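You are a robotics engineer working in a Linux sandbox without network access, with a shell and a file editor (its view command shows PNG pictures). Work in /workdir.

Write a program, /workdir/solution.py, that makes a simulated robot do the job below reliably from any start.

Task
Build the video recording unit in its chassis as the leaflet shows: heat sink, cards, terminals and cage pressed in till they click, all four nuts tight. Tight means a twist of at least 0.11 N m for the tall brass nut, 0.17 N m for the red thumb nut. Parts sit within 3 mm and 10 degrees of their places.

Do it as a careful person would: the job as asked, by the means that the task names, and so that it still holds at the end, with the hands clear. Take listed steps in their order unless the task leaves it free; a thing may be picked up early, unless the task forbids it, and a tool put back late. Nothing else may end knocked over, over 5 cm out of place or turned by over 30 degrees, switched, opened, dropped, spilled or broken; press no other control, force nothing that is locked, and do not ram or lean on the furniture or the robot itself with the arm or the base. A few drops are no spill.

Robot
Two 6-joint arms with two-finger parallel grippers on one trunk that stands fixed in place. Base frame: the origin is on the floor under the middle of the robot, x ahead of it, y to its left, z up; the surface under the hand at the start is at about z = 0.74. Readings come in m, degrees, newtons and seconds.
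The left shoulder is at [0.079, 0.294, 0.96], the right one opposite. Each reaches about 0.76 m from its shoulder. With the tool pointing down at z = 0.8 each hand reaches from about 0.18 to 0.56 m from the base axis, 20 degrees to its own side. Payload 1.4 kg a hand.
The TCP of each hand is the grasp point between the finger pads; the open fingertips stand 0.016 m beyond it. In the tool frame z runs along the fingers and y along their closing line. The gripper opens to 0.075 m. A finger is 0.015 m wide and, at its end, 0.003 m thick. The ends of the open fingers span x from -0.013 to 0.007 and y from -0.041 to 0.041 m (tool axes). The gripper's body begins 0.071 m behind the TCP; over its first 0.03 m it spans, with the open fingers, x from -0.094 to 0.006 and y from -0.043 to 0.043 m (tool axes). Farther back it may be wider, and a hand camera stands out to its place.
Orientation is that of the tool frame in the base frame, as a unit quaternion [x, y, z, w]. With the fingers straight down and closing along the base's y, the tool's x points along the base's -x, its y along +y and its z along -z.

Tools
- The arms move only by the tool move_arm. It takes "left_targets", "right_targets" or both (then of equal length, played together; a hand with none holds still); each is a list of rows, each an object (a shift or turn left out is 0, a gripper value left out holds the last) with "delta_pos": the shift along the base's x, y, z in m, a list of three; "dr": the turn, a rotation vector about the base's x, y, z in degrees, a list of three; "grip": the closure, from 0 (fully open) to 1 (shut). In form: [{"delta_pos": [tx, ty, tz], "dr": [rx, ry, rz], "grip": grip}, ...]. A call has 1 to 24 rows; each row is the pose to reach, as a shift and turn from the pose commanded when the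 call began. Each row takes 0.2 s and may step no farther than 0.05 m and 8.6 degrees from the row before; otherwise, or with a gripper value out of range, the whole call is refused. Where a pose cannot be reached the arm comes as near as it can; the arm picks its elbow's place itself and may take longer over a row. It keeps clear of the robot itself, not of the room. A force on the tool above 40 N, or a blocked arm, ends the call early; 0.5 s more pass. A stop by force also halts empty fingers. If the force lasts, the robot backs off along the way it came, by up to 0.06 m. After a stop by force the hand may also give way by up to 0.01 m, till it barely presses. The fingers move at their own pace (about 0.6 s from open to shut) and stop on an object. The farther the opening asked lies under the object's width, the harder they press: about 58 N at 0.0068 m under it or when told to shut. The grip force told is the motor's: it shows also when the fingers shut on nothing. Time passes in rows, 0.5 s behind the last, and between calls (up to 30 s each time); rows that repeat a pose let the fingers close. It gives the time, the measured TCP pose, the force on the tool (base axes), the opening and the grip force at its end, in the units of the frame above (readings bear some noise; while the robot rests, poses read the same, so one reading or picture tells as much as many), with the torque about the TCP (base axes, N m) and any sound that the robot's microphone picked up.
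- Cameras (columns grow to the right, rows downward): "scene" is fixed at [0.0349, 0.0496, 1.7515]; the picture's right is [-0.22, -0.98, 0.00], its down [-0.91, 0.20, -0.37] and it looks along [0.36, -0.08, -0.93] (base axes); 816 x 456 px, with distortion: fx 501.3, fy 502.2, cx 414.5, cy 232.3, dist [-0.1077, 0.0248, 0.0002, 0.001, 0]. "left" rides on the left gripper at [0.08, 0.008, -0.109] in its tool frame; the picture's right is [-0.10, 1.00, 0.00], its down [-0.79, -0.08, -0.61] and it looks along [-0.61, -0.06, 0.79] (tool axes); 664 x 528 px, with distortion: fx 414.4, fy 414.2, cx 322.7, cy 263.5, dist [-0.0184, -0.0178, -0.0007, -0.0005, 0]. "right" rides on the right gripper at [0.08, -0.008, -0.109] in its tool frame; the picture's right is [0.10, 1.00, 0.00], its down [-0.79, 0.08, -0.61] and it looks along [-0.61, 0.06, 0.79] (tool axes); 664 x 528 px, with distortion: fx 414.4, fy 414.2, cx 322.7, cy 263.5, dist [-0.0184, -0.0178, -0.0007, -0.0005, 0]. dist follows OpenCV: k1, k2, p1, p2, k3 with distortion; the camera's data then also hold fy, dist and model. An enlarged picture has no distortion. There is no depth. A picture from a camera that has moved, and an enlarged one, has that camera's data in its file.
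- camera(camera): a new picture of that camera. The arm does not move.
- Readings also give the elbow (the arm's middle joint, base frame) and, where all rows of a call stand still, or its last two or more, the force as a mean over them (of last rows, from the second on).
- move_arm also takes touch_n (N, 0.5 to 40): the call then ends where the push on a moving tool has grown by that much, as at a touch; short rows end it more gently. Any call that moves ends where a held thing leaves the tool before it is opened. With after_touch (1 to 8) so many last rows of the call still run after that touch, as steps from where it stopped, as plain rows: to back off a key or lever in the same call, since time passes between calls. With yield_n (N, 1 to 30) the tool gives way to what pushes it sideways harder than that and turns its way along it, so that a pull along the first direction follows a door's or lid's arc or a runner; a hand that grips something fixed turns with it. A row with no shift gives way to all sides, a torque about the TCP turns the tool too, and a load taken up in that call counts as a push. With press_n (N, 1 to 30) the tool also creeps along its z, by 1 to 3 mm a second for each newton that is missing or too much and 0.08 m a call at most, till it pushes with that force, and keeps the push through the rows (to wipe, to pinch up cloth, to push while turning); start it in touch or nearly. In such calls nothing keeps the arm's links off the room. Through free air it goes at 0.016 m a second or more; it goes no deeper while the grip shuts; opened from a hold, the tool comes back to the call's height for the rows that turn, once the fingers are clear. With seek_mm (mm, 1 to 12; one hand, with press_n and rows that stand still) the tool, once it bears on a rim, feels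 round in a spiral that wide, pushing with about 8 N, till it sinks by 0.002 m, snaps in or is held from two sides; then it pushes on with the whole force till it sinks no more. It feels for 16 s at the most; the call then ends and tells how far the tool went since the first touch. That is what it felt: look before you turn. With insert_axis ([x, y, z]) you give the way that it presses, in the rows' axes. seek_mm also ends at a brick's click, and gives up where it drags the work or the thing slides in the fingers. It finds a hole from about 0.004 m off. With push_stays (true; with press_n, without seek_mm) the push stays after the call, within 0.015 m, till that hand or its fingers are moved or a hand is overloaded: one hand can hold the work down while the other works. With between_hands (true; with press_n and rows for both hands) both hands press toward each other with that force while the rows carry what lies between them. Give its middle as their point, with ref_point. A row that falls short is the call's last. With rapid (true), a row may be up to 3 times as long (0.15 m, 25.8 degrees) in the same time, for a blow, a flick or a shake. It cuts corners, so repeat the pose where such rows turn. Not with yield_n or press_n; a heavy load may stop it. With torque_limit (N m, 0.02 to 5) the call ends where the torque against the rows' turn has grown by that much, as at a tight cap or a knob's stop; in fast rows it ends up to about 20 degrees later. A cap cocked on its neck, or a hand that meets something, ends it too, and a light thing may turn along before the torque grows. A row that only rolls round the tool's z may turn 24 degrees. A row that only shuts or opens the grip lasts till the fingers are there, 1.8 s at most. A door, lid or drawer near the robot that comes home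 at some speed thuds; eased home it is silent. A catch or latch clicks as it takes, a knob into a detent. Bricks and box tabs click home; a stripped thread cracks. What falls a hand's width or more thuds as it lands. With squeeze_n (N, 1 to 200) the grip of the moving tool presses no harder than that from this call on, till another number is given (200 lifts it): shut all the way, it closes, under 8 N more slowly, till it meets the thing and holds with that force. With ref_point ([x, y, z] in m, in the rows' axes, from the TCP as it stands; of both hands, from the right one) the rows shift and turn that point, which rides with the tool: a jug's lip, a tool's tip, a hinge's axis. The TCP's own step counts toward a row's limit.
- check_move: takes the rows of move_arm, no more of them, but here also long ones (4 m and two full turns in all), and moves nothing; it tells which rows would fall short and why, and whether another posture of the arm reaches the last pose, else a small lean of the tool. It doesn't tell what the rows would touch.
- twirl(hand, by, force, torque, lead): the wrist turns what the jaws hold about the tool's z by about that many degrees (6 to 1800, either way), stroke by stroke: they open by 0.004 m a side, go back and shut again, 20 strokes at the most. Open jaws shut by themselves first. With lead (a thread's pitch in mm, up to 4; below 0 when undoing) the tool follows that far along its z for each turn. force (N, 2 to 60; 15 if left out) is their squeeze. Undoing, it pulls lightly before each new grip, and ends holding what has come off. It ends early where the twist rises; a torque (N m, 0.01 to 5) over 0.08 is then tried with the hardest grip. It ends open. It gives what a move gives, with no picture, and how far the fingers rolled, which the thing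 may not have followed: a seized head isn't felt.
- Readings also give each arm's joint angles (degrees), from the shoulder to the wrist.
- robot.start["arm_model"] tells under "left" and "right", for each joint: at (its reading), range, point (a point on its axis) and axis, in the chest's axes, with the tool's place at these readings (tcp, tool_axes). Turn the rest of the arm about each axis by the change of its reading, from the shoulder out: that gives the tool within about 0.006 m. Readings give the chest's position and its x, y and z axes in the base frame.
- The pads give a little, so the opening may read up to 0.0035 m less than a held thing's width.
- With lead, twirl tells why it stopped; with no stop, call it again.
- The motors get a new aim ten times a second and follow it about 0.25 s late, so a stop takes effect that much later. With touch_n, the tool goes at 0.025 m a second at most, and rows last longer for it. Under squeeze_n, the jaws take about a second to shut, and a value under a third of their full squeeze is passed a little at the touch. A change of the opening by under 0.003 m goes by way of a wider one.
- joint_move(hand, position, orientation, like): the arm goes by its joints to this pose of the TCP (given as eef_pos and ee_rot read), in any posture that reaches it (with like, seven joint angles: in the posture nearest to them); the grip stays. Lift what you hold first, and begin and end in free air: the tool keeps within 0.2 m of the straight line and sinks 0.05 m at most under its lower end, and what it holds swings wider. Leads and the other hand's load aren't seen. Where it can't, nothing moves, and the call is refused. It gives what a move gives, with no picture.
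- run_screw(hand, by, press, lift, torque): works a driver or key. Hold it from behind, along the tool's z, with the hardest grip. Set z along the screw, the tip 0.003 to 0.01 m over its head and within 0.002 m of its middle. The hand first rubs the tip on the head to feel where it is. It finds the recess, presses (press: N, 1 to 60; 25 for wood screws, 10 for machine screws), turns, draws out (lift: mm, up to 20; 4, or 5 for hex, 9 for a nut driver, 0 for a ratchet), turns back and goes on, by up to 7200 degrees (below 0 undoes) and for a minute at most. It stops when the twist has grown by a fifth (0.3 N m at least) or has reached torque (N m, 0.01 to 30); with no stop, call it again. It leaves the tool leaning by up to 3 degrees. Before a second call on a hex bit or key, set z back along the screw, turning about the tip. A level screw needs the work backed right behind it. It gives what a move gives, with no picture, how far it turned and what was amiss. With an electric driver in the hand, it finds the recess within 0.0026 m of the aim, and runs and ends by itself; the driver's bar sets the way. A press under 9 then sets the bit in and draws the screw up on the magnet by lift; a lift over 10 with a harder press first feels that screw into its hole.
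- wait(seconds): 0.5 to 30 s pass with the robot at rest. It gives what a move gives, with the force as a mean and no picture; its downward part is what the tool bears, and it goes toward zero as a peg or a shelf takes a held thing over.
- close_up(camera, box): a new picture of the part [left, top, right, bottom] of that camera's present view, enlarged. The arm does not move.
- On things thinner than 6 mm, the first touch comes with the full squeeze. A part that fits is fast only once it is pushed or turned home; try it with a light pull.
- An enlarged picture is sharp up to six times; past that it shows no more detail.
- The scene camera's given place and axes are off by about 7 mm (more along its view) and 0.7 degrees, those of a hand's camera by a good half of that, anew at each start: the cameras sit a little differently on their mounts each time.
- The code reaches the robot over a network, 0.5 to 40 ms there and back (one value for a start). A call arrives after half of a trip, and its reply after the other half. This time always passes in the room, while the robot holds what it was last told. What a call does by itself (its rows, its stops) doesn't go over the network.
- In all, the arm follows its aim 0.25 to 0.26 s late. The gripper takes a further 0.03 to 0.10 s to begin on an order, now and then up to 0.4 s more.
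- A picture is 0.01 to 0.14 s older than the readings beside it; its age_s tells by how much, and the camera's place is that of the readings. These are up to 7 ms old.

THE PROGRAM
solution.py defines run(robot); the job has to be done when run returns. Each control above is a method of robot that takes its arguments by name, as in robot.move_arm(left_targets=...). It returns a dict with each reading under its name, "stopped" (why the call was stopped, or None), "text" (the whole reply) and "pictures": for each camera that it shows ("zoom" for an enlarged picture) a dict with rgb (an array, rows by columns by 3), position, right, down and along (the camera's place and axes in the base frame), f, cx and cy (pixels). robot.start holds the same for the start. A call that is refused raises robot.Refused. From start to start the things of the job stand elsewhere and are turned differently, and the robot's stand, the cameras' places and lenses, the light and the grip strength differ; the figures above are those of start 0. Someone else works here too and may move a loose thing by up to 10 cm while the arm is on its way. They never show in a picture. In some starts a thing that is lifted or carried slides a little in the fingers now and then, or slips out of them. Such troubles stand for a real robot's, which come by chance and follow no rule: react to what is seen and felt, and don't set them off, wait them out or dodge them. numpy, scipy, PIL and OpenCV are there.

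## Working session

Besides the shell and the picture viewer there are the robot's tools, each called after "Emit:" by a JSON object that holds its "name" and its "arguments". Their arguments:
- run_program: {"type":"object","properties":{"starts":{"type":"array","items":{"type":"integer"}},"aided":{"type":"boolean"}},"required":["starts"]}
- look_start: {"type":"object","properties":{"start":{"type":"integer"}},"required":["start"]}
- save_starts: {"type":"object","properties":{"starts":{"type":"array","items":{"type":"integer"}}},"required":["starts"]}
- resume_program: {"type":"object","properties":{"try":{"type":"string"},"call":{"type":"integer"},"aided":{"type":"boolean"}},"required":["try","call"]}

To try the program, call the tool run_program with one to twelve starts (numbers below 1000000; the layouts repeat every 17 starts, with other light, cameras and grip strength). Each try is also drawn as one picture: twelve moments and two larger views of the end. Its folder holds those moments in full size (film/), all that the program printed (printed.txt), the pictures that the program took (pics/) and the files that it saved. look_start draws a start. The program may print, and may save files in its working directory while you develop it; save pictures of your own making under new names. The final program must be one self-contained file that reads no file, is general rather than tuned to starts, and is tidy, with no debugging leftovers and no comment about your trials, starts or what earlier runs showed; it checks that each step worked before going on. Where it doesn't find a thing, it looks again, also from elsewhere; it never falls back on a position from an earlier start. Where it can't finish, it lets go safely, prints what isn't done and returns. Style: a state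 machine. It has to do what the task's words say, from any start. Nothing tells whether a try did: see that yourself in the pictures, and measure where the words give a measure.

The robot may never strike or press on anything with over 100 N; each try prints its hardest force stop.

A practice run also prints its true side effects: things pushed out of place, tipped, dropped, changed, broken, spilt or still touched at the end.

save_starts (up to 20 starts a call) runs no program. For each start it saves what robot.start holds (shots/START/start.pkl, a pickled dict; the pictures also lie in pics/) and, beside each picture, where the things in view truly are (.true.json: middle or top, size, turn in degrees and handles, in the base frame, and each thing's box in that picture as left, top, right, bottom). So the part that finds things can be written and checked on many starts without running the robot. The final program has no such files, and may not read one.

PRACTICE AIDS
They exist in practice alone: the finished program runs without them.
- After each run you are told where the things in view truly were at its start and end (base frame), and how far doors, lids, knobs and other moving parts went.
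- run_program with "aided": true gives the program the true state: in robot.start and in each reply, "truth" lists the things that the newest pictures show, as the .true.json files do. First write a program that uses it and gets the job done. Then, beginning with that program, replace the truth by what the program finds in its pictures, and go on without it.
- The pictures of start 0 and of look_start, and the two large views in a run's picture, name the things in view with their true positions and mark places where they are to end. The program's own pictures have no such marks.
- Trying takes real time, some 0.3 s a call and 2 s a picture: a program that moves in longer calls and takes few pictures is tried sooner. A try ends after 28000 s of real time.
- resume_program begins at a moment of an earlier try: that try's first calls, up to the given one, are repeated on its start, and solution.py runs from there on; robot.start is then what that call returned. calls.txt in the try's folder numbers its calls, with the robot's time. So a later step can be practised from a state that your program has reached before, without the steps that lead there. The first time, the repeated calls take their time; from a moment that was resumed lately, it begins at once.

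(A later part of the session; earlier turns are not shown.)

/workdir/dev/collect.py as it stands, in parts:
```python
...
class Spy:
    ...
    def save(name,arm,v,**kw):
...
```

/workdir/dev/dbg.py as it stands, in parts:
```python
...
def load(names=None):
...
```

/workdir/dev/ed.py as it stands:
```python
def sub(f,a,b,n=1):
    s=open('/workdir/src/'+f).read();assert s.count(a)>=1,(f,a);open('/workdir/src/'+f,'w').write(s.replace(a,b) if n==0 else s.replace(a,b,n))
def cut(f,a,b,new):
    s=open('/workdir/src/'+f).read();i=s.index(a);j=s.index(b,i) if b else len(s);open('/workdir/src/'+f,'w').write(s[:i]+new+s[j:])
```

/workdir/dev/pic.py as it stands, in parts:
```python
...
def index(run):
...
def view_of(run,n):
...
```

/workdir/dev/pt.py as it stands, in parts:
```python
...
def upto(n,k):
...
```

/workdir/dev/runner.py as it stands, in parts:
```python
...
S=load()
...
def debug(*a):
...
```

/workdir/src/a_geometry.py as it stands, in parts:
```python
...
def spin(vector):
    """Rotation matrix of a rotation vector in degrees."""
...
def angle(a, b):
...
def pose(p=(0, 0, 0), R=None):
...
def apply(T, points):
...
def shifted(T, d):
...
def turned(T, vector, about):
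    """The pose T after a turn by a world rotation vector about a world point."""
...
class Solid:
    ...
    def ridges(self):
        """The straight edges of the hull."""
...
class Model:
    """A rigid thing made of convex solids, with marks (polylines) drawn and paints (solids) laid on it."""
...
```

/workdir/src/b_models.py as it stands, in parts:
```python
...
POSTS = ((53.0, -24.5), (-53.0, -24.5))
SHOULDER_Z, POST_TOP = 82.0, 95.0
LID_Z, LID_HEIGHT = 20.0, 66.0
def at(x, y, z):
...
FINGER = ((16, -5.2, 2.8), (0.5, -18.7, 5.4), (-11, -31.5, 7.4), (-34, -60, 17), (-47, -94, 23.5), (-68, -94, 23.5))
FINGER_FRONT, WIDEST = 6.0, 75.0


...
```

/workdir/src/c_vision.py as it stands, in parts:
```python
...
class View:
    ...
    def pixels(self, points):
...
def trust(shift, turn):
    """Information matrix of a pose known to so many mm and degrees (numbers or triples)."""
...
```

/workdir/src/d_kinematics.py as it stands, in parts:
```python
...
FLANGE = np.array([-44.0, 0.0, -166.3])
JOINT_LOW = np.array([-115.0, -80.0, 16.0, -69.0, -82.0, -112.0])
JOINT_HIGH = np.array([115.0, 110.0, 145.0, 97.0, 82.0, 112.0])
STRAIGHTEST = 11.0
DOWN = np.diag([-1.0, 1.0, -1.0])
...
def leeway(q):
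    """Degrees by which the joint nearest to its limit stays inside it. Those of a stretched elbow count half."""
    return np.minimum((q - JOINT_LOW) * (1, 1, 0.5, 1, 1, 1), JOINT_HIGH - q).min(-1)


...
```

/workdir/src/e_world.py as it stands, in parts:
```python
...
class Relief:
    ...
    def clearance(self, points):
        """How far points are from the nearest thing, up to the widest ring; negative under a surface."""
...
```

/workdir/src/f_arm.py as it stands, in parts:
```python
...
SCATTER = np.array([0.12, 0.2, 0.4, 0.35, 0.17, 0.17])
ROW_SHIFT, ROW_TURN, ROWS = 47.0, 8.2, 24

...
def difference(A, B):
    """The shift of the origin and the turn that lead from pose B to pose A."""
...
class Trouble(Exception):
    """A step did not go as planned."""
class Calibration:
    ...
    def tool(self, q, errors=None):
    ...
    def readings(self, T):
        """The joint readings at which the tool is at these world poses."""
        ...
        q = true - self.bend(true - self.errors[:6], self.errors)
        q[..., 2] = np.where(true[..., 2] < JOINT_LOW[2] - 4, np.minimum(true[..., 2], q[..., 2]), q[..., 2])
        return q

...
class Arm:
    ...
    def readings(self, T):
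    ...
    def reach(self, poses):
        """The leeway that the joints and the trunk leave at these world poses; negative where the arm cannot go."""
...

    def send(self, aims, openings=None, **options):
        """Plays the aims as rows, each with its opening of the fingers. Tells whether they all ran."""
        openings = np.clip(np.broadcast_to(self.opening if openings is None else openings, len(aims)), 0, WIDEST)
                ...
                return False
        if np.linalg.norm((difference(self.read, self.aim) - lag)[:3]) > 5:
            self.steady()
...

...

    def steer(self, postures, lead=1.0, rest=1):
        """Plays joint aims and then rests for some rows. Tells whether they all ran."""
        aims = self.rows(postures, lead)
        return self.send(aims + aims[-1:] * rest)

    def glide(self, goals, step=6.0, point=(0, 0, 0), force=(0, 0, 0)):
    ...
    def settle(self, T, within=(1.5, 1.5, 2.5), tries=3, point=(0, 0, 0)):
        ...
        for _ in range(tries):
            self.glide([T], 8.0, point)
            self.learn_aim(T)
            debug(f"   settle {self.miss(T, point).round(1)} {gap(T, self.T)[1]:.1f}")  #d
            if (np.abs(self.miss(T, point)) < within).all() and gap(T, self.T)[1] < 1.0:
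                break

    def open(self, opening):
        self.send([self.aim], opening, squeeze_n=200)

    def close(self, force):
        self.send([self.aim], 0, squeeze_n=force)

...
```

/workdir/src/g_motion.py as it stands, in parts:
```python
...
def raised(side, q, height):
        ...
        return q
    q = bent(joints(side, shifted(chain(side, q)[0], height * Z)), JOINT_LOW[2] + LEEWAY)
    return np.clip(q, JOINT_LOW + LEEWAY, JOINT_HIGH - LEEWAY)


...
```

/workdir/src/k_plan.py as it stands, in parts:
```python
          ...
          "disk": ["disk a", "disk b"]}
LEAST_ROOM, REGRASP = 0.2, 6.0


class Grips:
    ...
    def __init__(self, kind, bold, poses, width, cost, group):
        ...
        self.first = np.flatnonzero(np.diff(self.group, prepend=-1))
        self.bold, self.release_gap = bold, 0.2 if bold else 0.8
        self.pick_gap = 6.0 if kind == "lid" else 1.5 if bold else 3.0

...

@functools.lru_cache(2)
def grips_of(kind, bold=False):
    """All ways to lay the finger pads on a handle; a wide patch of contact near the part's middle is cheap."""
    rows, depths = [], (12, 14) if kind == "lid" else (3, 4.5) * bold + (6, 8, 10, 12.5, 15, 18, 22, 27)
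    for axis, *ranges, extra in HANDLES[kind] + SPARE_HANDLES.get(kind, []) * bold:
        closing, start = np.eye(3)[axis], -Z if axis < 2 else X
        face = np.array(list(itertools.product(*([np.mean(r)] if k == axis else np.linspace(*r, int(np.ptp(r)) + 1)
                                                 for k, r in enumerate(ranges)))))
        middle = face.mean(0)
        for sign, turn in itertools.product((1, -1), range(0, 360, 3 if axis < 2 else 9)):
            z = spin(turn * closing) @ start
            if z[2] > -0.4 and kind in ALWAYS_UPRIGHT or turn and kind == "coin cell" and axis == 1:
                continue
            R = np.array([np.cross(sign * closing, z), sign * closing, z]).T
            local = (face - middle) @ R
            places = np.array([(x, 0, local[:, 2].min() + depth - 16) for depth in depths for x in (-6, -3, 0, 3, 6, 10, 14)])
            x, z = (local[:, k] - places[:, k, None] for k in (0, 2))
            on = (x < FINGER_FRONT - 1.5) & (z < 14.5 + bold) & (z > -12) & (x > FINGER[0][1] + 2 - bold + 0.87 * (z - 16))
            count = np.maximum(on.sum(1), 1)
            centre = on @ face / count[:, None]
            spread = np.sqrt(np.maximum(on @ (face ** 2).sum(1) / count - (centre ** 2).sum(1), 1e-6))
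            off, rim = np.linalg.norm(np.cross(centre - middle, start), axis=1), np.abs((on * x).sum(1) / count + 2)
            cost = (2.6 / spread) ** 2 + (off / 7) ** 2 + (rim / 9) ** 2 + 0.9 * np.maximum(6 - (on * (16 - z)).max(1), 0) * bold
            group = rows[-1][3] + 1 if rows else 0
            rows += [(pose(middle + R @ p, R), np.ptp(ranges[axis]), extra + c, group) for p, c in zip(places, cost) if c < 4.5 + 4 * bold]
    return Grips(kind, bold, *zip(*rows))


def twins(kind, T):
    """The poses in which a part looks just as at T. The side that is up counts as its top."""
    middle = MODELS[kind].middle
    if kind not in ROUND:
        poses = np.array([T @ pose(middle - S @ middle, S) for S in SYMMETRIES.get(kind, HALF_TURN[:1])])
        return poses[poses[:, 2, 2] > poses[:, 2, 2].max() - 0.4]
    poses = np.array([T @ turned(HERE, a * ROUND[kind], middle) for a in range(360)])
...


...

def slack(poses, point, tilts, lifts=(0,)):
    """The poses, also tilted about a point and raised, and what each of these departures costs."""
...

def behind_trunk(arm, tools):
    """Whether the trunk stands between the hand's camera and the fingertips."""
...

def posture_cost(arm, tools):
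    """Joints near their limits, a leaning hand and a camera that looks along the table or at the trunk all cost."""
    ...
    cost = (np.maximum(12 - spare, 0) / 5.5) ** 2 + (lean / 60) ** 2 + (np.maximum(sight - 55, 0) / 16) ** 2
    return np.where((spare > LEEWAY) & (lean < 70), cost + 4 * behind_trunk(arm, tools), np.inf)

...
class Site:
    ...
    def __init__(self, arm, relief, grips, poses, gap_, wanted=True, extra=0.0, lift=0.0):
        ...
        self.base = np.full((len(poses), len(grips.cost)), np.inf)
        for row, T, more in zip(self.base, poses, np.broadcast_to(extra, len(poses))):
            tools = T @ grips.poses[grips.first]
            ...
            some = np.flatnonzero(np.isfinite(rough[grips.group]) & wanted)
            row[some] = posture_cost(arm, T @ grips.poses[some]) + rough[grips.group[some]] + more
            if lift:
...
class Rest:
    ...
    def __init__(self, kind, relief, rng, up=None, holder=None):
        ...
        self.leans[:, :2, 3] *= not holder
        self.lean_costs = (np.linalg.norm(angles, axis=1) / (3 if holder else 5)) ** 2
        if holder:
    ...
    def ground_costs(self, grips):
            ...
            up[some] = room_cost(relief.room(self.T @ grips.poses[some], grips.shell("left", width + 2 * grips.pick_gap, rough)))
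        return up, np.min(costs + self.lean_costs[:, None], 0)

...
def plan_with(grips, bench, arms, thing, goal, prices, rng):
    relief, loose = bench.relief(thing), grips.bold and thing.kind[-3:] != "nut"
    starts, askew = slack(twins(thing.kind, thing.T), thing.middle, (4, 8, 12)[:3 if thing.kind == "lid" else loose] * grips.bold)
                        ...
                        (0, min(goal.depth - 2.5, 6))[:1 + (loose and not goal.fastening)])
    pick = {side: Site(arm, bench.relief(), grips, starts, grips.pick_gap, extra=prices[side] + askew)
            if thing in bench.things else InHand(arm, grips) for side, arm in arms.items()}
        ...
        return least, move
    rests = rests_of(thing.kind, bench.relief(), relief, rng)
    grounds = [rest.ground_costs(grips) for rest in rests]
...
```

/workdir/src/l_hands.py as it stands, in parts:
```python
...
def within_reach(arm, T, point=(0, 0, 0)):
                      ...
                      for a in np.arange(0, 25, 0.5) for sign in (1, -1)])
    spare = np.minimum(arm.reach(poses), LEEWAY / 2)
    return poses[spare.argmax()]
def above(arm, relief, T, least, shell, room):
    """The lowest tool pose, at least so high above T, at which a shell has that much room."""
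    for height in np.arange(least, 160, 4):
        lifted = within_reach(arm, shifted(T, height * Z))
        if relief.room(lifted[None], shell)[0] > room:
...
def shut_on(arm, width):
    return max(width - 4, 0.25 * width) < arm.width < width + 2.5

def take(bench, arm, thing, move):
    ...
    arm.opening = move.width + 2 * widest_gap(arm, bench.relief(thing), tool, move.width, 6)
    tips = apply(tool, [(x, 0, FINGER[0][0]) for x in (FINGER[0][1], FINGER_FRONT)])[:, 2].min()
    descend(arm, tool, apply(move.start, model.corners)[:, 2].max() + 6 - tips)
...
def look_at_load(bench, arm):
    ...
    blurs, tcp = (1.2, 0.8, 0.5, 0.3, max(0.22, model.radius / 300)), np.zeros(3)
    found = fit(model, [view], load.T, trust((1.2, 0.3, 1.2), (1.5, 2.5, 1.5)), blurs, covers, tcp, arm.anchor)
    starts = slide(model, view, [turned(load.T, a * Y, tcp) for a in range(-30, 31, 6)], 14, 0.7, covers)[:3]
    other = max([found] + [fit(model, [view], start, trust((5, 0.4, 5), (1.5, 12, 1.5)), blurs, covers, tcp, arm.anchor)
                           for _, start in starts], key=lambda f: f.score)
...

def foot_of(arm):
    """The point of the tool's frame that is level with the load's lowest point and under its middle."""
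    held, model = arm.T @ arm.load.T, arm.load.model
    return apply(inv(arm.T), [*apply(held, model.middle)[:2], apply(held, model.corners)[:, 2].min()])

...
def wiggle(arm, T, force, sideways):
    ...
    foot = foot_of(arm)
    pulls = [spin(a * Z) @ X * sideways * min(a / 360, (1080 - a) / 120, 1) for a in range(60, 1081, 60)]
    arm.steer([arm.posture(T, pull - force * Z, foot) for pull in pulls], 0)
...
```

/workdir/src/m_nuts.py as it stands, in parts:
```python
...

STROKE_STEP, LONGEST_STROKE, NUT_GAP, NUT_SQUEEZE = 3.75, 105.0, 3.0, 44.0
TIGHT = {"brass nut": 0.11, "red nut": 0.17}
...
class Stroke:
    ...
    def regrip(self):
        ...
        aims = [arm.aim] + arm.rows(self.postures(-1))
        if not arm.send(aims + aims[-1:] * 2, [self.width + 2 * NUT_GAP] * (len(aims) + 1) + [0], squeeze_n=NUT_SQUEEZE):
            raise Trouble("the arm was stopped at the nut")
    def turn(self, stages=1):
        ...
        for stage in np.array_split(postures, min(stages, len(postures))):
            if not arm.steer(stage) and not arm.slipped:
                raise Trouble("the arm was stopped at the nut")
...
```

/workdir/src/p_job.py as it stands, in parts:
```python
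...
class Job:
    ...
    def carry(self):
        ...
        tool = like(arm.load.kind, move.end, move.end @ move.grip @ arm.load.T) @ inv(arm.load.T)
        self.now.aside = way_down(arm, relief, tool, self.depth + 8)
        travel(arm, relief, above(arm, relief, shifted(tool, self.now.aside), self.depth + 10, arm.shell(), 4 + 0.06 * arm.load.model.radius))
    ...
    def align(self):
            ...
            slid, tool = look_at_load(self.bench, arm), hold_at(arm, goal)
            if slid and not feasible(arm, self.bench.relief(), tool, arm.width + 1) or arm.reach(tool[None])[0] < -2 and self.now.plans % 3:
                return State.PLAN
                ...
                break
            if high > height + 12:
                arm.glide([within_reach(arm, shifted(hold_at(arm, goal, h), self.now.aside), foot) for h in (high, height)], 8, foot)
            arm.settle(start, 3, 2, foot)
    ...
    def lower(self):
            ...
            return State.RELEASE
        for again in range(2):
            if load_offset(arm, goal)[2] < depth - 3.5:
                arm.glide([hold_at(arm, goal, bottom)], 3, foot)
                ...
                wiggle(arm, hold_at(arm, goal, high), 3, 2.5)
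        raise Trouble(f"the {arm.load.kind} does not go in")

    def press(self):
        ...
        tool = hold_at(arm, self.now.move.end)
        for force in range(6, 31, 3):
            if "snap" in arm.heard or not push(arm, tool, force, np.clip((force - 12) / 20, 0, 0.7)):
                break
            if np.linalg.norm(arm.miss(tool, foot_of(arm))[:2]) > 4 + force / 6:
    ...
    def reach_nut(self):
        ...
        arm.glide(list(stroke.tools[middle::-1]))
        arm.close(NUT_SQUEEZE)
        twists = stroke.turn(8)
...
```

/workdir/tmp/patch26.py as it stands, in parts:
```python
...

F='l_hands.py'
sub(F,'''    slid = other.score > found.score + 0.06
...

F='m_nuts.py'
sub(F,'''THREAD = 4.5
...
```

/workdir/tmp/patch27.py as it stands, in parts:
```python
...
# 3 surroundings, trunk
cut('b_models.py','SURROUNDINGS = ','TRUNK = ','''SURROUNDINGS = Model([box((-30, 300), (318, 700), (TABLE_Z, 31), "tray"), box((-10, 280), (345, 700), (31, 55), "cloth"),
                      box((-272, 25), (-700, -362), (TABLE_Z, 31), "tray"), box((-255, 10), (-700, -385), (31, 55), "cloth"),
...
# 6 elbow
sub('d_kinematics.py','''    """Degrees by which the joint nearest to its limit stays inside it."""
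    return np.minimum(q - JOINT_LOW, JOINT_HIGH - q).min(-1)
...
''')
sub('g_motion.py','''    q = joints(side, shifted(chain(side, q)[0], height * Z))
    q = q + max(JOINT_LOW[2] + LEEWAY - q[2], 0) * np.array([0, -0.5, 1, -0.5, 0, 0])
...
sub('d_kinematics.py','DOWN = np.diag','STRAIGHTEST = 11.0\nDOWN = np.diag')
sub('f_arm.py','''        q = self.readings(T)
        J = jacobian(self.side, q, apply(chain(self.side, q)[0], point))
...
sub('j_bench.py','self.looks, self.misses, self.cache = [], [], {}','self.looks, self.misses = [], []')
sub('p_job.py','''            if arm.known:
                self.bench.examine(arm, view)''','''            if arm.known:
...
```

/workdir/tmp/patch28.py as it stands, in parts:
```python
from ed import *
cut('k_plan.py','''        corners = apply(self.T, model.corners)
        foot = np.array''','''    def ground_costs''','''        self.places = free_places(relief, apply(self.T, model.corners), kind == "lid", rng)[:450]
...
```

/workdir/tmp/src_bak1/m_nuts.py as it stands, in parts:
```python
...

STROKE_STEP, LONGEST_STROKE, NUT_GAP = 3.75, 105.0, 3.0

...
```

```bash
cd /workdir; cat > tmp/e1.py <<'EOF'
from ed import *
# A nuts
sub('m_nuts.py','STROKE_STEP, LONGEST_STROKE, NUT_GAP, NUT_SQUEEZE = 3.75, 105.0, 3.0, 44.0','STROKE_STEP, LONGEST_STROKE, NUT_GAP = 3.75, 105.0, 3.0')
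sub('m_nuts.py','[self.width + 2 * NUT_GAP] * (len(aims) + 1) + [0], squeeze_n=NUT_SQUEEZE):','[self.width + 2 * NUT_GAP] * (len(aims) + 1) + [0], False):')
sub('m_nuts.py','if not arm.steer(stage) and not arm.slipped:','if not arm.steer(stage, checked=False) and not arm.slipped:')
sub('p_job.py','arm.close(NUT_SQUEEZE)','arm.close()')
sub('f_arm.py','''    def send(self, aims, openings=None, **options):
        """Plays the aims as rows, each with its opening of the fingers. Tells whether they all ran."""''','''    def send(self, aims, openings=None, checked=True, **options):
        """Plays the aims as rows, each with its opening of the fingers. Tells whether they all ran.
        If checked, a surprising reading at their end is taken again."""''')
sub('f_arm.py','        if np.linalg.norm((difference(self.read, self.aim) - lag)[:3]) > 5:','        if checked and np.linalg.norm((difference(self.read, self.aim) - lag)[:3]) > 5:')
sub('f_arm.py','def steer(self, postures, lead=1.0, rest=1):','def steer(self, postures, lead=1.0, rest=1, checked=True):')
sub('f_arm.py','return self.send(aims + aims[-1:] * rest)','return self.send(aims + aims[-1:] * rest, checked=checked)')
sub('f_arm.py','squeeze_n=200)','squeeze_n=HARDEST)')
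sub('f_arm.py','def close(self, force):','def close(self, force=HARDEST):')
sub('f_arm.py','ROW_SHIFT, ROW_TURN, ROWS = 47.0, 8.2, 24','ROW_SHIFT, ROW_TURN, ROWS, HARDEST = 47.0, 8.2, 24, 200')
# H
sub('f_arm.py','''            self.glide([T], 8.0, point)
''','''            self.glide([T], 8.0, point)
            if self.miss(T, point)[2] < -20:
                raise Trouble("something is in the hand's way")
''')
sub('p_job.py','way_down(arm, relief, tool, self.depth + 8)','way_down(arm, relief, tool, self.depth + 20)')
sub('p_job.py','''            if high > height + 12:
                arm.glide([within_reach(arm, shifted(hold_at(arm, goal, h), self.now.aside), foot) for h in (high, height)], 8, foot)''','''            if high > height + 20:
                way = [within_reach(arm, shifted(hold_at(arm, goal, h), self.now.aside), foot) for h in (high, height + 12)]
                arm.glide(way, 8, foot)''')
# B
sub('l_hands.py','max(width - 4, 0.25 * width)','max(width - 3.3, 0.25 * width)')
cut('k_plan.py','@functools.lru_cache(2)\ndef grips_of','def twins','''@functools.lru_cache(2)
def grips_of(kind, bold=False):
    """All ways to lay the finger pads on a handle. A wide patch of contact is cheap
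    if it lies near the part's middle and well inside the pads."""
    rows, depths = [], (3, 4.5) * bold + (6, 8, 10, 12.5, 15, 18, 22, 27)
    for axis, *ranges, extra in HANDLES[kind] + SPARE_HANDLES.get(kind, []) * bold:
        closing, start = np.eye(3)[axis], -Z if axis < 2 else X
        face = np.array(list(itertools.product(*([np.mean(r)] if k == axis else np.linspace(*r, int(np.ptp(r)) + 1)
                                                 for k, r in enumerate(ranges)))))
        middle = face.mean(0)
        for sign, turn in itertools.product((1, -1), range(0, 360, 3 if axis < 2 else 9)):
            z = spin(turn * closing) @ start
            if z[2] > -0.4 and kind in ALWAYS_UPRIGHT or turn and kind == "coin cell" and axis == 1:
                continue
            R = np.array([np.cross(sign * closing, z), sign * closing, z]).T
            local = (face - middle) @ R
            places = np.array([(x, 0, local[:, 2].min() + depth - 16) for depth in depths for x in (-6, -3, 0, 3, 6, 10, 14)])
            if kind == "lid":
                lowest = ((places[:, None] + FINGER_TIP) @ R[2]).min(1) + middle[2]
                places = np.vstack([places + (level - lowest[:, None]) * R[2] for level in LID_GRIPS])[::2]
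            x, z = (local[:, k] - places[:, k, None] for k in (0, 2))
            inside = np.min([FINGER_FRONT - x, 16 - z, 0.755 * (x - FINGER[0][1] - 0.87 * (z - 16)), z + 13.5], 0)
            on, margin = inside > 1.5 - 0.9 * bold, np.sort(inside, 1)[:, -min(8, len(face) // 2)]
            count = np.maximum(on.sum(1), 1)
            centre = on @ face / count[:, None]
            spread = np.sqrt(np.maximum(on @ (face ** 2).sum(1) / count - (centre ** 2).sum(1), 1e-6))
            off, rim = np.linalg.norm(np.cross(centre - middle, start), axis=1), np.abs((on * x).sum(1) / count + 2)
            cost = (2.6 / spread) ** 2 + (off / 7) ** 2 + (rim / 9) ** 2 + (np.maximum(5.5 - margin, 0) / 1.3) ** 2
            group = rows[-1][3] + 1 if rows else 0
            rows += [(pose(middle + R @ p, R), np.ptp(ranges[axis]), extra + c, group) for p, c in zip(places, cost) if c < 4.5 + 7 * bold]
    return Grips(kind, bold, *zip(*rows))


''')
sub('k_plan.py','LEAST_ROOM, REGRASP = 0.2, 6.0','''LEAST_ROOM, REGRASP = 0.2, 6.0
# The levels of the fingertips on the lid's ribs, the middle of those ribs and the point between the lid's holes.
LID_GRIPS, LID_RIBS, LID_HOLES = (69.0, 71.5), at(0, 0, 76), at(0, POSTS[0][1], SHOULDER_Z - LID_Z)''')
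sub('b_models.py','FINGER_FRONT, WIDEST = 6.0, 75.0','FINGER_FRONT, WIDEST = 6.0, 75.0\nFINGER_TIP = np.array([(x, 0, FINGER[0][0]) for x in (FINGER[0][1], FINGER_FRONT)])')
sub('l_hands.py','apply(tool, [(x, 0, FINGER[0][0]) for x in (FINGER[0][1], FINGER_FRONT)])','apply(tool, FINGER_TIP)')
# C
cut('k_plan.py','def slack(','def behind_trunk','''def slack(poses, point, tilts, lifts=(0,), axes=(X, Y)):
    """The poses, also tilted about a point and raised, and what each of these departures costs (a column)."""
    turns = [0 * X] + [sign * a * axis for a in tilts for axis in axes for sign in (1, -1)]
    ways = list(itertools.product(poses, turns, lifts))
    return (np.array([shifted(turned(T, turn, point), lift * Z) for T, turn, lift in ways]),
            np.array([[0.7 * np.linalg.norm(turn) + 0.6 * lift] for _, turn, lift in ways]))


''')
cut('k_plan.py','    relief, loose = bench.relief(thing), grips.bold','    pick = {side','''    kind, relief, loose = thing.kind, bench.relief(thing), grips.bold and goal.fastening != "thread"
    if kind == "lid":
        starts, askew = slack([thing.T], apply(thing.T, LID_RIBS), (4, 8, 12, 16) * loose, axes=[thing.T[:3, 1]])
    else:
        starts, askew = slack(twins(kind, thing.T), thing.middle, (4,) * loose)
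    goals, awry = slack(twins(kind, pose(goal.place)), goal.place + LID_HOLES * (kind == "lid"), (3,) * loose,
                        (0, min(goal.depth - 2.5, 6))[:1 + (loose and not goal.fastening)])
    if kind == "memory card":
        awry = awry + (np.maximum(np.degrees(np.arccos(-grips.poses[:, 2, 2].clip(-1, 1))) - 38, 0) / 6) ** 2
''')
sub('k_plan.py','zip(self.base, poses, np.broadcast_to(extra, len(poses))):','zip(self.base, poses, np.broadcast_to(extra, self.base.shape)):')
sub('k_plan.py','posture_cost(arm, T @ grips.poses[some]) + rough[grips.group[some]] + more','posture_cost(arm, T @ grips.poses[some], grips.leeway) + rough[grips.group[some]] + more[some]')
sub('k_plan.py','self.lean_costs = (np.linalg.norm(angles, axis=1) / (3 if holder else 5)) ** 2','self.lean_costs = (np.linalg.norm(angles, axis=1, keepdims=True) / (3 if holder else 5)) ** 2')
sub('k_plan.py','np.min(costs + self.lean_costs[:, None], 0)','np.min(costs + self.lean_costs, 0)')
sub('k_plan.py','rests = rests_of(thing.kind,','rests = rests_of(kind,')
# G
sub('k_plan.py','self.bold, self.release_gap = bold, 0.2 if bold else 0.8','self.bold, self.release_gap, self.leeway = (True, 0.2, 1.0) if bold else (False, 0.8, LEEWAY)')
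sub('k_plan.py','def posture_cost(arm, tools):','def posture_cost(arm, tools, least=LEEWAY):')
sub('k_plan.py','    return np.where((spare > LEEWAY) & (lean < 70), cost + 4 * behind_trunk(arm, tools), np.inf)','''    cost += 4 * np.maximum(LEEWAY - spare, 0) + 4 * behind_trunk(arm, tools)
    return np.where((spare > least) & (lean < 70), cost, np.inf)''')
sub('d_kinematics.py','JOINT_LOW = np.array([-115.0, -80.0, 16.0, -69.0, -82.0, -112.0])','JOINT_LOW = np.array([-115.0, -80.0, 11.0, -69.0, -82.0, -112.0])')
sub('d_kinematics.py','STRAIGHTEST = 11.0','STRAIGHTEST, STRETCHED = JOINT_LOW[2], 18.5')
sub('d_kinematics.py','''stays inside it. Those of a stretched elbow count half."""
    return np.minimum((q - JOINT_LOW) * (1, 1, 0.5, 1, 1, 1), JOINT_HIGH - q).min(-1)''','''stays inside it. Those of a stretched elbow count less."""
    spare = q - JOINT_LOW
    spare[..., 2] = np.interp(spare[..., 2], (-11, 0, 10, 150), (-8, 0, 2.5, 72.5))
    return np.minimum(spare, JOINT_HIGH - q).min(-1)''')
sub('f_arm.py','true[..., 2] < JOINT_LOW[2] - 4','true[..., 2] < STRAIGHTEST + 1')
sub('g_motion.py','JOINT_LOW[2] + LEEWAY)','STRETCHED)')
sub('l_hands.py','np.minimum(arm.reach(poses), LEEWAY / 2)','np.minimum(arm.reach(poses), 0.75 * LEEWAY)')
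sub('p_job.py','arm.reach(tool[None])[0] < -2 and','arm.reach(tool[None])[0] < -0.7 and')
# C4
sub('l_hands.py','''    for height in np.arange(least, 160, 4):
        lifted = within_reach(arm, shifted(T, height * Z))''','''    point = foot_of(arm, T) if arm.load else 0 * Z
    for height in np.arange(least, 160, 4):
        lifted = within_reach(arm, shifted(T, height * Z), point)''')
sub('l_hands.py','''def foot_of(arm):
    """The point of the tool's frame that is level with the load's lowest point and under its middle."""
    held, model = arm.T @ arm.load.T, arm.load.model
    return apply(inv(arm.T), [''','''def foot_of(arm, T=None):
    """The point of the tool's frame that is level with the load's lowest point and under its middle, now or at T."""
    T = arm.T if T is None else T
    held, model = T @ arm.load.T, arm.load.model
    return apply(inv(T), [''')
# C5
sub('l_hands.py','min(a / 360, (1080 - a) / 120, 1) for a in range(60, 1081, 60)]','min(a / 900, (1440 - a) / 120, 1) for a in range(60, 1441, 60)]')
cut('p_job.py','        for again in range(2):\n            if load_offset','        raise Trouble(f"the {arm.load.kind} does not go in")','''        heavy = arm.load.kind == "lid"
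        for again, force in enumerate((2.5, 8, 8) if heavy else (2.5, 2.5)):
            if again:
                wiggle(arm, hold_at(arm, goal, load_offset(arm, goal)[2]), *((3, 2.5), (8, 5))[again - 1])
            if load_offset(arm, goal)[2] < depth - 3.5:
                arm.glide([hold_at(arm, goal, bottom)], 3, foot)
                level = bottom
            push(arm, hold_at(arm, goal, level), force)
            if fastening == "click" and "snap" in arm.heard:
                return State.PRESS
            look_at_load(self.bench, arm)
            debug(f"  seen at {load_offset(arm, now.move.end).round(1)}")  #d
            enough = depth - 3 if fastening else 2 if not again else depth - 3.5 if heavy else max(0.45 * depth, 2)
            if load_offset(arm, goal)[2] < enough or again and fastening == "click":
                return State.PRESS if fastening == "click" else State.RELEASE
''')
# D
sub('l_hands.py','''    found = fit(model, [view], load.T, trust((1.2, 0.3, 1.2), (1.5, 2.5, 1.5)), blurs''','''    tilt = 0.35 if arm.width < 30 else 1.0
    found = fit(model, [view], load.T, trust((1.2, 0.2, 1.2), (tilt, 2.5, tilt)), blurs''')
sub('l_hands.py','trust((5, 0.4, 5), (1.5, 12, 1.5))','trust((5, 0.25, 5), (tilt, 12, tilt))')
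# E
sub('p_job.py','''        for force in range(6, 31, 3):
            if "snap" in arm.heard or not push(arm, tool, force, np.clip((force - 12) / 20, 0, 0.7)):''','''        for force in range(6, 31, 3):
            slant = 1 - np.degrees(np.arcsin(min(9.5 / force, 1))) / max(angle(tool[:3, 2], -Z), 1)
            if "snap" in arm.heard or not push(arm, tool, force, np.clip(max((force - 12) / 20, slant), 0, 0.7)):''')
EOF
PYTHONPATH=dev python tmp/e1.py && cat > tmp/g.py <<'EOF'
import sys; sys.path.insert(0,'/workdir/dev')
from off import *
from builtins import print
for k in HANDLES:
    t=time.time();a=grips_of(k);b=grips_of(k,True);print(k,len(a.cost),len(a.first),a.cost.min().round(2),len(b.cost),len(b.first),'%.1f'%(time.time()-t))
EOF
python tmp/g.py; python dev/lint.py
```

```text
board 15714 360 0.18 19334 360 1.0
brass nut 7832 240 0.99 14728 320 0.5
red nut 7832 240 0.99 14728 320 0.6
coin cell 106 2 0.18 10876 242 0.4
heat sink 20080 480 0.14 30340 560 3.3
power card 20660 480 0.15 29300 560 1.6
memory card 20516 480 0.11 29104 560 2.0
terminal 22100 480 0.12 31380 560 2.1
fan 16212 480 0.11 24184 480 3.0
filter 17064 480 0.14 25544 560 1.8
cage 13020 480 0.15 23140 480 2.2
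disk 4260 224 0.15 27932 560 3.1
lid 3432 90 0.2 6122 90 0.7
```

```bash
cd /workdir; (OVER=14 python dev/pt.py 0,1,2,3,4,5,6,7 > tmp/pt_a.txt 2>&1 &) ; OVER=14 python dev/pt.py 8,9,10,11,12,13,14,15,16 > tmp/pt_b.txt 2>&1; cat tmp/pt_a.txt tmp/pt_b.txt | cut -c1-900
```

```text
Still running in the background as job /tmp/bash_jobs.1000/e6946862f936 (pid 9412).
```

```bash
cd /workdir; cat tmp/pt_a.txt tmp/pt_b.txt | cut -c1-900; ls shots/13/pics shots/3/pics; python - <<'EOF'
from PIL import Image
ims=[Image.open(f'/workdir/shots/{n}/pics/000_scene.png').convert('RGB').crop((200,230,640,456)).resize((1320,678),Image.LANCZOS) for n in (13,3)]
W=Image.new('RGB',(1320,1356));[W.paste(im,(0,678*k)) for k,im in enumerate(ims)];W.save('/workdir/tmp/a.png')
EOF
```

```text
== 0 [0. 0.] 7term[21l~2 w24 30>30 e127/28 s67] 14lid[17r w28 9>9 e47/83 s28 grou[-160. -198.]; 11l w28 50>50 e57/38 s88] 100s
== 1 [50. 50.] 3coin[17l w3 0>30 e59/21 s67] 5powe[51l w42 5>0 e107/77 s37 grou[-128.  366.]; 33l w42 37>48 e79/71 s10 powe[-170.  263.]; 3l w10 29>29 e117/35 s67] 7term[52r w10 64>26 e22/119 s11 ask3 grou[-272. -205.]; 27l~2 w24 39>39 e49/31 s76] 14lid[51r w28 19>14 e33/51 s22 ask11 grou[-160. -178.]; 33l~2 w28 66>66 e76/31 s103] 137s
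== 2 [  50. -100.] 0boar[26l w18 47>48 e66/27 s85 grou[-132.  -72.]; 6r w12 30>30 e103/37 s67] 2bras[FAIL at [128. 221.   1.] up [-0.  0.  1.]] 5powe[53l w32 5>2 e102/62 s34 grou[-204.  186.]; 25l w42 32>54 e81/99 s92 powe[-170.  263.]; 6r w10 39>39 e34/35 s76] 6memo[17r~2 w54 32>33 e34/55 s70] 7term[37r w10 2>2 e55/57 s34 grou[-228.   80.]; 27r~2 w24 39>39 e81/27 s76] term? 14lid[42r w28 17>14 e25/83 s52 ask7 grou[-160. -150.]; 27r~2 w28 36>36 e82/17 s6] 115s
== 3 [-100.  100.] 2bras[60l w16 0>0 e128/82 s37 grou[-22. 160.]; 42l w16 51>35 e127/108 s3 grou[-45. 255.]; 9l w16 32>57 e64/95 s94] 5powe[32l~2 w42 19>50 e133/78 s14 ask2] 66s
== 4 [   0. -100.] 0boar[23r~2 w18 33>33 e36/41 s70] 7term[20r~2 w24 29>30 e78/34 s67] term? 77s
== 5 [  0. -50.] 5powe[29l w42 3>5 e80/127 s31 grou[-252.  327.]; 14l w42 32>57 e115/39 s94] 7term[26r~2 w24 39>36 e111/32 s74] 62s
== 8 [  0. -50.] 0boar[19l w8 23>23 e51/23 s61] 5powe[17l w42 30>59 e92/48 s97] 7term[25r~2 w24 35>36 e43/35 s73] 88s
== 9 [0. 0.] 7term[24l~2 w24 33>33 e107/29 s70] 14lid[20r w28 39>39 e29/33 s3 ask3] 89s
== 10 [-50.  50.] 5powe[30l w42 2>5 e85/112 s31 grou[-254.  389.]; 13l w42 32>57 e76/65 s94] 44s
== 11 [-50. 100.] 1bras[14l w16 50>50 e98/54 s88] 5powe[23l w42 34>50 e130/52 s13] 7term[43r w18 0>2 e38/47 s34 grou[-227.   56.]; 16l w24 32>51 e120/108 s88 grou[-128.   63.]; 2l w10 21>21 e107/31 s58] 8term[20l~2 w24 36>50 e53/92 s88] 60s
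== 12 [-50.   0.] 7term[34l w10 35>51 e110/117 s88 grou[-158.   59.]; 30l w10 0>0 e77/95 s37 grou[-116.  129.]; 18l w10 50>36 e95/102 s3 grou[-200.  162.]; 6l w10 30>30 e114/27 s67] 60s
== 13 [-100.   50.] 5powe[42l w32 2>11 e115/81 s26 grou[-88. 266.]; 20l w42 32>53 e97/82 s91] 54s
== 14 [  0. -50.] 0boar[19l w8 24>23 e50/22 s61] heat? 5powe[42l w42 1>3 e75/111 s40 grou[-185.  382.]; 13l w42 32>57 e93/44 s94] 7term[25r~2 w24 36>36 e63/34 s73] 81s
== 15 [   0. -100.] 0boar[27l w12 5>5 e25/106 s31 grou[-222.  348.]; 11r w12 36>36 e33/71 s73] heat? 7term[19r~2 w24 27>27 e89/29 s64] 67s
shots/13/pics:
000_left.json
000_left.png
000_left.true.json
000_right.json
000_right.png
000_right.true.json
000_scene.json
000_scene.png
000_scene.true.json

shots/3/pics:
000_left.json
000_left.png
000_left.true.json
000_right.json
000_right.png
000_right.true.json
000_scene.json
000_scene.png
000_scene.true.json
```

View /workdir/tmp/a.png

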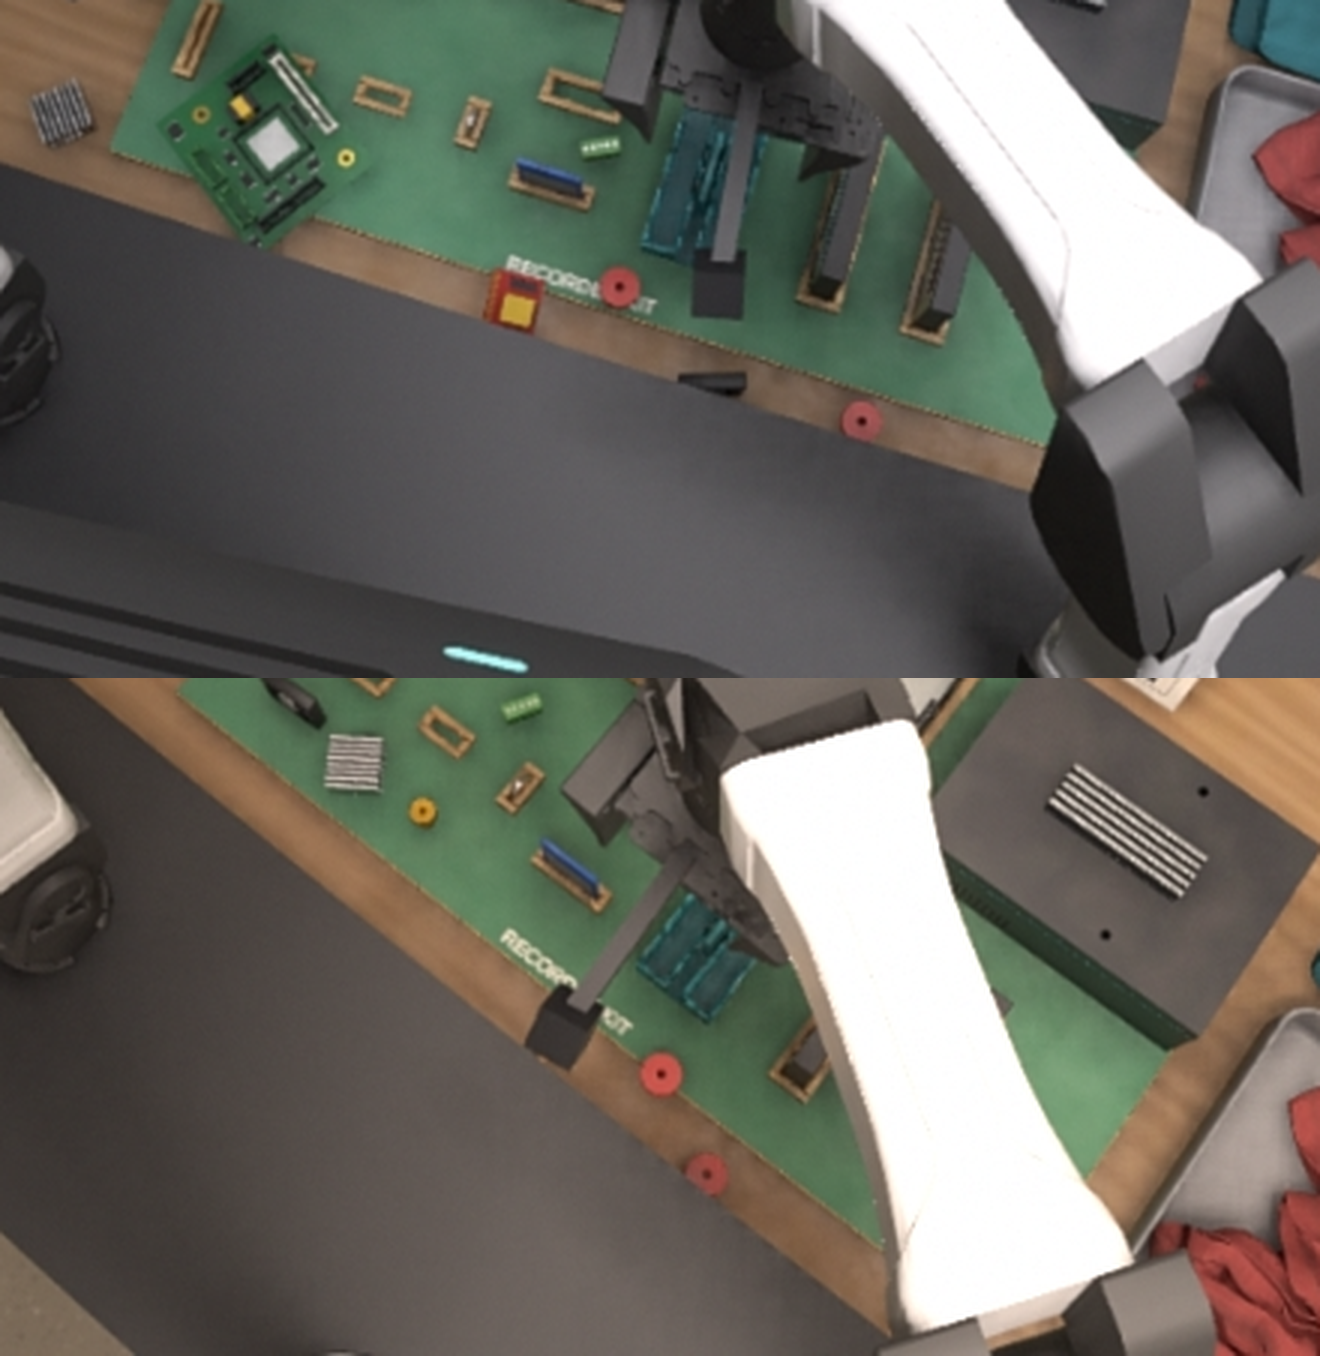

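```bash
cd /workdir; pkill -f dev/pt.py; cat > tmp/e2.py <<'EOF'
from ed import *
sub('k_plan.py','    rows, depths = [], (3, 4.5) * bold + (6, 8, 10, 12.5, 15, 18, 22, 27)','    rows, depths, ample = [], (3, 4.5) * bold + (6, 8, 10, 12.5, 15, 18, 22, 27), 5.2 if "nut" in kind else 3.6')
sub('k_plan.py','np.maximum(5.5 - margin, 0)','np.maximum(ample - margin, 0)')
sub('k_plan.py','if c < 4.5 + 7 * bold]','if c < 4.5 + 5.5 * bold]')
EOF
PYTHONPATH=dev python tmp/e2.py; cat > tmp/g.py <<'EOF'
import sys; sys.path.insert(0,'/workdir/dev')
from pt import *
job,b=upto(2,1)
for th in b.loose('brass nut'):
  print(th.middle.round(1))
  for side,arm in job.arms.items():
    g=grips_of('brass nut',True);P=twins('brass nut',th.T)
    s=Site(arm,b.relief(),g,P,g.pick_gap)
    c,n,T=cheapest([s]);print(side,arm.kit[:3,3].round(1),c,np.isfinite(s.base).sum(),np.isfinite(s.cost).sum())
    k,i=np.nonzero(np.isfinite(s.base))
    if len(k):
      tools=P[k]@g.poses[i];q=arm.readings(tools);o=np.argsort(s.base[k,i]+g.cost[i])[:12]
      for j in o: print('  base %.1f cost %.1f grip %.1f lean %.0f'%(s.base[k[j],i[j]],s.cost[k[j],i[j]],g.cost[i[j]],angle(tools[j][:3,2],-Z)),q[j].round())
EOF
python tmp/g.py
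```

```text
[-131.8   26.4   10.8]
left [ 595.4 -106.5  743.7] 2.5157391348789218 23352 4258
  base 0.3 cost 1.5 grip 1.0 lean 21 [-44.  64.  37.  53.   0.  -5.]
  base 0.3 cost 1.5 grip 1.0 lean 21 [-44.  64.  37.  53.   0.  -5.]
  base 0.3 cost 3.5 grip 1.0 lean 21 [-44.  64.  36.  53.   4. -15.]
  base 0.3 cost 3.5 grip 1.0 lean 21 [-44.  64.  36.  53.   4. -15.]
  base 0.3 cost inf grip 1.0 lean 21 [-44.  64.  36.  53.   0.  -5.]
  base 0.3 cost inf grip 1.0 lean 21 [-44.  64.  36.  53.   0.  -5.]
  base 0.3 cost inf grip 1.0 lean 21 [-44.  64.  36.  53.   4. -15.]
  base 0.3 cost inf grip 1.0 lean 21 [-44.  64.  36.  53.   4. -15.]
  base 0.3 cost 3.6 grip 1.0 lean 24 [-43.  61.  42.  49.  -8.  15.]
  base 0.3 cost inf grip 1.0 lean 24 [-43.  62.  42.  48.  -8.  15.]
  base 0.3 cost inf grip 1.0 lean 24 [-43.  62.  41.  48.  -8.  15.]
  base 0.3 cost inf grip 1.0 lean 24 [-43.  63.  41.  48.  -8.  14.]
right [ 598.7 -108.6  748.8] 2.2515682356293327 57556 15834
  base 0.0 cost inf grip 1.0 lean 0 [ 30.  65.  41.  72.   1. -29.]
  base 0.0 cost inf grip 1.0 lean 0 [ 30.  64.  41.  73.   1. -29.]
  base 0.0 cost 3.4 grip 1.0 lean 0 [ 30.  64.  40.  74.   1. -29.]
  base 0.0 cost inf grip 1.0 lean 0 [ 30.  64.  41.  72.   1. -29.]
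  base 0.0 cost inf grip 1.0 lean 0 [ 30.  65.  41.  72.   1. -29.]
  base 0.0 cost 3.1 grip 1.0 lean 0 [ 30.  63.  40.  74.   1. -29.]
  base 0.0 cost inf grip 1.0 lean 0 [ 30.  64.  41.  72.   1. -29.]
  base 0.0 cost 3.6 grip 1.0 lean 0 [ 30.  64.  40.  73.   1. -29.]
  base 0.0 cost 3.1 grip 1.0 lean 0 [ 30.  63.  40.  74.   1. -29.]
  base 0.0 cost 3.4 grip 1.0 lean 0 [ 30.  64.  40.  74.   1. -29.]
  base 0.0 cost 3.6 grip 1.0 lean 0 [ 30.  64.  40.  73.   1. -29.]
  base 0.0 cost inf grip 1.0 lean 0 [ 30.  64.  41.  73.   1. -29.]
[128.5 221.5   0.8]
left [ 595.4 -106.5  743.7] inf 3948 0
  base 6.1 cost inf grip 1.0 lean 54 [-17.  73.  36.  11.   5. -10.]
  base 6.1 cost inf grip 1.0 lean 54 [-17.  73.  36.  11.   5. -10.]
  base 6.1 cost inf grip 1.0 lean 54 [-17.  72.  35.  12.   5. -10.]
  base 6.1 cost inf grip 1.0 lean 54 [-17.  72.  35.  12.   5. -10.]
  base 6.2 cost inf grip 1.0 lean 54 [-15.  73.  35.  12.  -5.  -3.]
  base 6.2 cost inf grip 1.0 lean 54 [-15.  73.  35.  12.  -5.  -3.]
  base 6.2 cost inf grip 1.0 lean 54 [-15.  73.  35.  13.  -5.  -3.]
  base 6.2 cost inf grip 1.0 lean 54 [-15.  73.  35.  13.  -5.  -3.]
  base 6.3 cost inf grip 1.0 lean 54 [-17.  74.  34.  12.   5. -10.]
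  base 6.3 cost inf grip 1.0 lean 54 [-17.  74.  34.  12.   5. -10.]
  base 6.2 cost inf grip 1.0 lean 54 [-17.  73.  34.  12.   5. -10.]
  base 6.2 cost inf grip 1.0 lean 54 [-17.  73.  34.  12.   5. -10.]
right [ 598.7 -108.6  748.8] inf 0 0
```

```bash
cd /workdir; cat > tmp/g.py <<'EOF'
import sys; sys.path.insert(0,'/workdir/dev')
from pt import *
job,b=upto(2,1)
th=b.loose('brass nut')[1];arm=job.arms['left']
g=grips_of('brass nut',True);P=twins('brass nut',th.T)
s=Site(arm,b.relief(),g,P,g.pick_gap)
k,i=np.nonzero(np.isfinite(s.base));tools=P[k]@g.poses[i];q=arm.readings(tools)
lean=np.degrees(np.arccos(-tools[:,2,2])).round();up=tools[:,2,0]>0
sh=g.shell('left',19,False);rel=b.relief()
room=rel.room(tools,sh)
for u in (0,1):
 for L in np.unique(lean):
  for lo,hi in((0,2),(2,4),(4,7),(7,11)):
    m=np.flatnonzero((lean==L)&(up==u)&(g.cost[i]>=lo)&(g.cost[i]<hi))
    if len(m):
        j=m[room[m].argmax()];c=rel.clearance(apply(tools[j],sh[:,:3]))-sh[:,3]
        if room[j]>-8: print(u,L,'grip %.1f room %.1f'%(g.cost[i[j]],room[j]),q[j].round(),sh[c.argmin()].round(),apply(tools[j],sh[c.argmin(),:3]).round())
EOF
python tmp/g.py; grep -E "== |plan |closed|TROUBLE|at grip" runs/027_start19/debug.txt | sed -n 1,30p | cut -c1-150
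```

```text
0 48.0 grip 9.5 room -4.6 [-15.  78.  20.  28.  -4.  -2.] [-34. -18. -13.   0.] [122. 205.  49.]
0 51.0 grip 4.3 room -2.9 [-15.  74.  30.  19.  -4.  -2.] [-34. -18. -13.   0.] [121. 205.  48.]
0 51.0 grip 9.2 room 0.0 [-15.  74.  31.  19.  -4.  -2.] [-34. -18. -13.   0.] [120. 206.  49.]
0 54.0 grip 1.3 room -4.2 [-15.  72.  36.  12.  -5.  -3.] [-34. -18. -13.   0.] [121. 205.  47.]
0 54.0 grip 2.5 room -0.6 [-15.  72.  36.  12.  -5.  -3.] [-34. -18. -13.   0.] [121. 205.  50.]
0 54.0 grip 4.3 room -2.3 [-15.  72.  37.  11.  -5.  -3.] [ 102.   -4. -118.    2.] [-27. 283.  -1.]
0 54.0 grip 7.3 room 0.1 [-15.  72.  37.  12.  -5.  -3.] [-32. -17. -11.   0.] [120. 206.  48.]
0 57.0 grip 3.2 room -6.1 [-15.  70.  41.   6.  -5.  -3.] [ 102.   -4. -118.    2.] [-24. 282.  -5.]
0 57.0 grip 6.9 room -5.3 [-15.  70.  42.   5.  -5.  -3.] [ 102.   -4. -118.    2.] [-25. 282.  -4.]
  54   84.0 == board [10. 35. 10.]
  54   84.0 plan 26.5 left w18 lean 48>48 onto ground [ 29. 220.   8.] > [-132.  -75.    0.]
  60  104.4   at grip: miss [ 0.4 -0.9 -0.1] 0.1 force [-0.3  0.   0.5]
  61  106.1   closed: width 16.9 of 18.0 squeeze 41.0 miss [ 1.2 -0.1  0.6]
  75  124.8 plan 6.4 right w12 lean 27>27 onto seat [-132.  -75.    7.] > [10. 35. 10.]
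  86  143.0   at grip: miss [-0.7  0.  -0. ] 0.2 force [ 0.2 -0.6  0.6]
  87  144.4   closed: width 10.9 of 12.0 squeeze 49.8 miss [-0.8  0.7  0. ]
 113  172.2 == brass nut [30.  -5.  11.6]
 113  172.2 plan 4.5 right w16 lean 36>36 onto seat [-132.   27.   11.] > [30. -5. 12.]
 113  172.2   slow plan 11.5
 120  195.7   at grip: miss [-0.5 -0.1 -0.4] 0.2 force [ 4.9  2.  -1.8]
 121  197.0   closed: width 14.9 of 16.0 squeeze 42.3 miss [ 0.  -0.1 -0.7]
 154  231.1   at grip: miss [ 0.1 -0.3 -0.7] 0.1 force [ 6.5  2.4 -1.1]
 177  259.1 == brass nut [-24.   75.   11.6]
 177  259.1   slow plan 10.4
 187  287.0   slow plan 9.8
 191  300.9   slow plan 9.4
 197  318.1 plan 28.4 left w16 lean 53>54 onto seat [129. 220.   1.] > [-24.  75.  12.]
 197  318.1   slow plan 7.7
 200  330.6   slow plan 9.3
 265  438.1   slow plan 10.7
 272  456.8 plan 28.7 left w16 lean 53>54 onto seat [129. 220.   1.] > [-24.  75.  12.]
 272  456.8   slow plan 7.6
 279  475.2   at grip: miss [1.8 0.  2.7] 0.2 force [ 2.1 -0.6 -0.5]
 280  476.1   closed: width 11.6 of 16.0 squeeze 40.2 miss [2.3 1.6 2.2]
 280  476.1 TROUBLE in grip: the fingers did not close on the brass nut
 285  482.3 plan 28.6 left w16 lean 53>54 onto seat [129. 220.   0.] > [-24.  75.  12.]
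 285  482.3   slow plan 8.0
 291  496.9   at grip: miss [-0.3  0.3 -1.2] 0.1 force [-2.  -0.5  0.3]
 292  498.1   closed: width 0.0 of 16.0 squeeze 26.7 miss [-1.3 -0.2 -0.7]
```

```bash
cd /workdir; cat > tmp/v.py <<'EOF'
import sys; sys.path.insert(0,'/workdir/dev')
from pic import *
run='027_start19';I=index(run)
ns=[n for n in I if 175<n<300 and 'zoom' not in I[n]]
P=S.Model(S.SURROUNDINGS.solids[-1:],step=3.0)
out=[]
for n in ns:
    v,a,j=view_of(run,n);px=v.pixels(np.array([[128,221,0.],[150,205,100]]))
    if v.inside(px,20).all(): out.append((n,v))
print([n for n,v in out])
ims=[]
for n,v in out[:1]+out[len(out)//2:len(out)//2+1]+out[-4:-3]+out[-1:]:
    im=np.ascontiguousarray(v.rgb.copy())
    for r in P.solids[0].ridges():
        p=np.linspace(r[0],r[1],60);q=S.apply(S.inv(v.T),p);p=p[q[:,2]>20]
        for u in v.pixels(p).astype(int): cv2.circle(im,tuple(map(int,u)),1,(255,0,255),-1)
    cv2.putText(im,str(n),(4,24),0,.8,(255,255,0),2);ims.append(im)
Image.fromarray(np.vstack([np.hstack(ims[:2]),np.hstack(ims[2:])])).save('/workdir/tmp/a.png')
EOF
python tmp/v.py
```

```text
[182, 186, 190, 193, 196, 199, 203, 208, 213, 216, 219, 224, 228, 231, 243, 248, 255, 261, 264, 268, 271, 274, 288, 297]
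```

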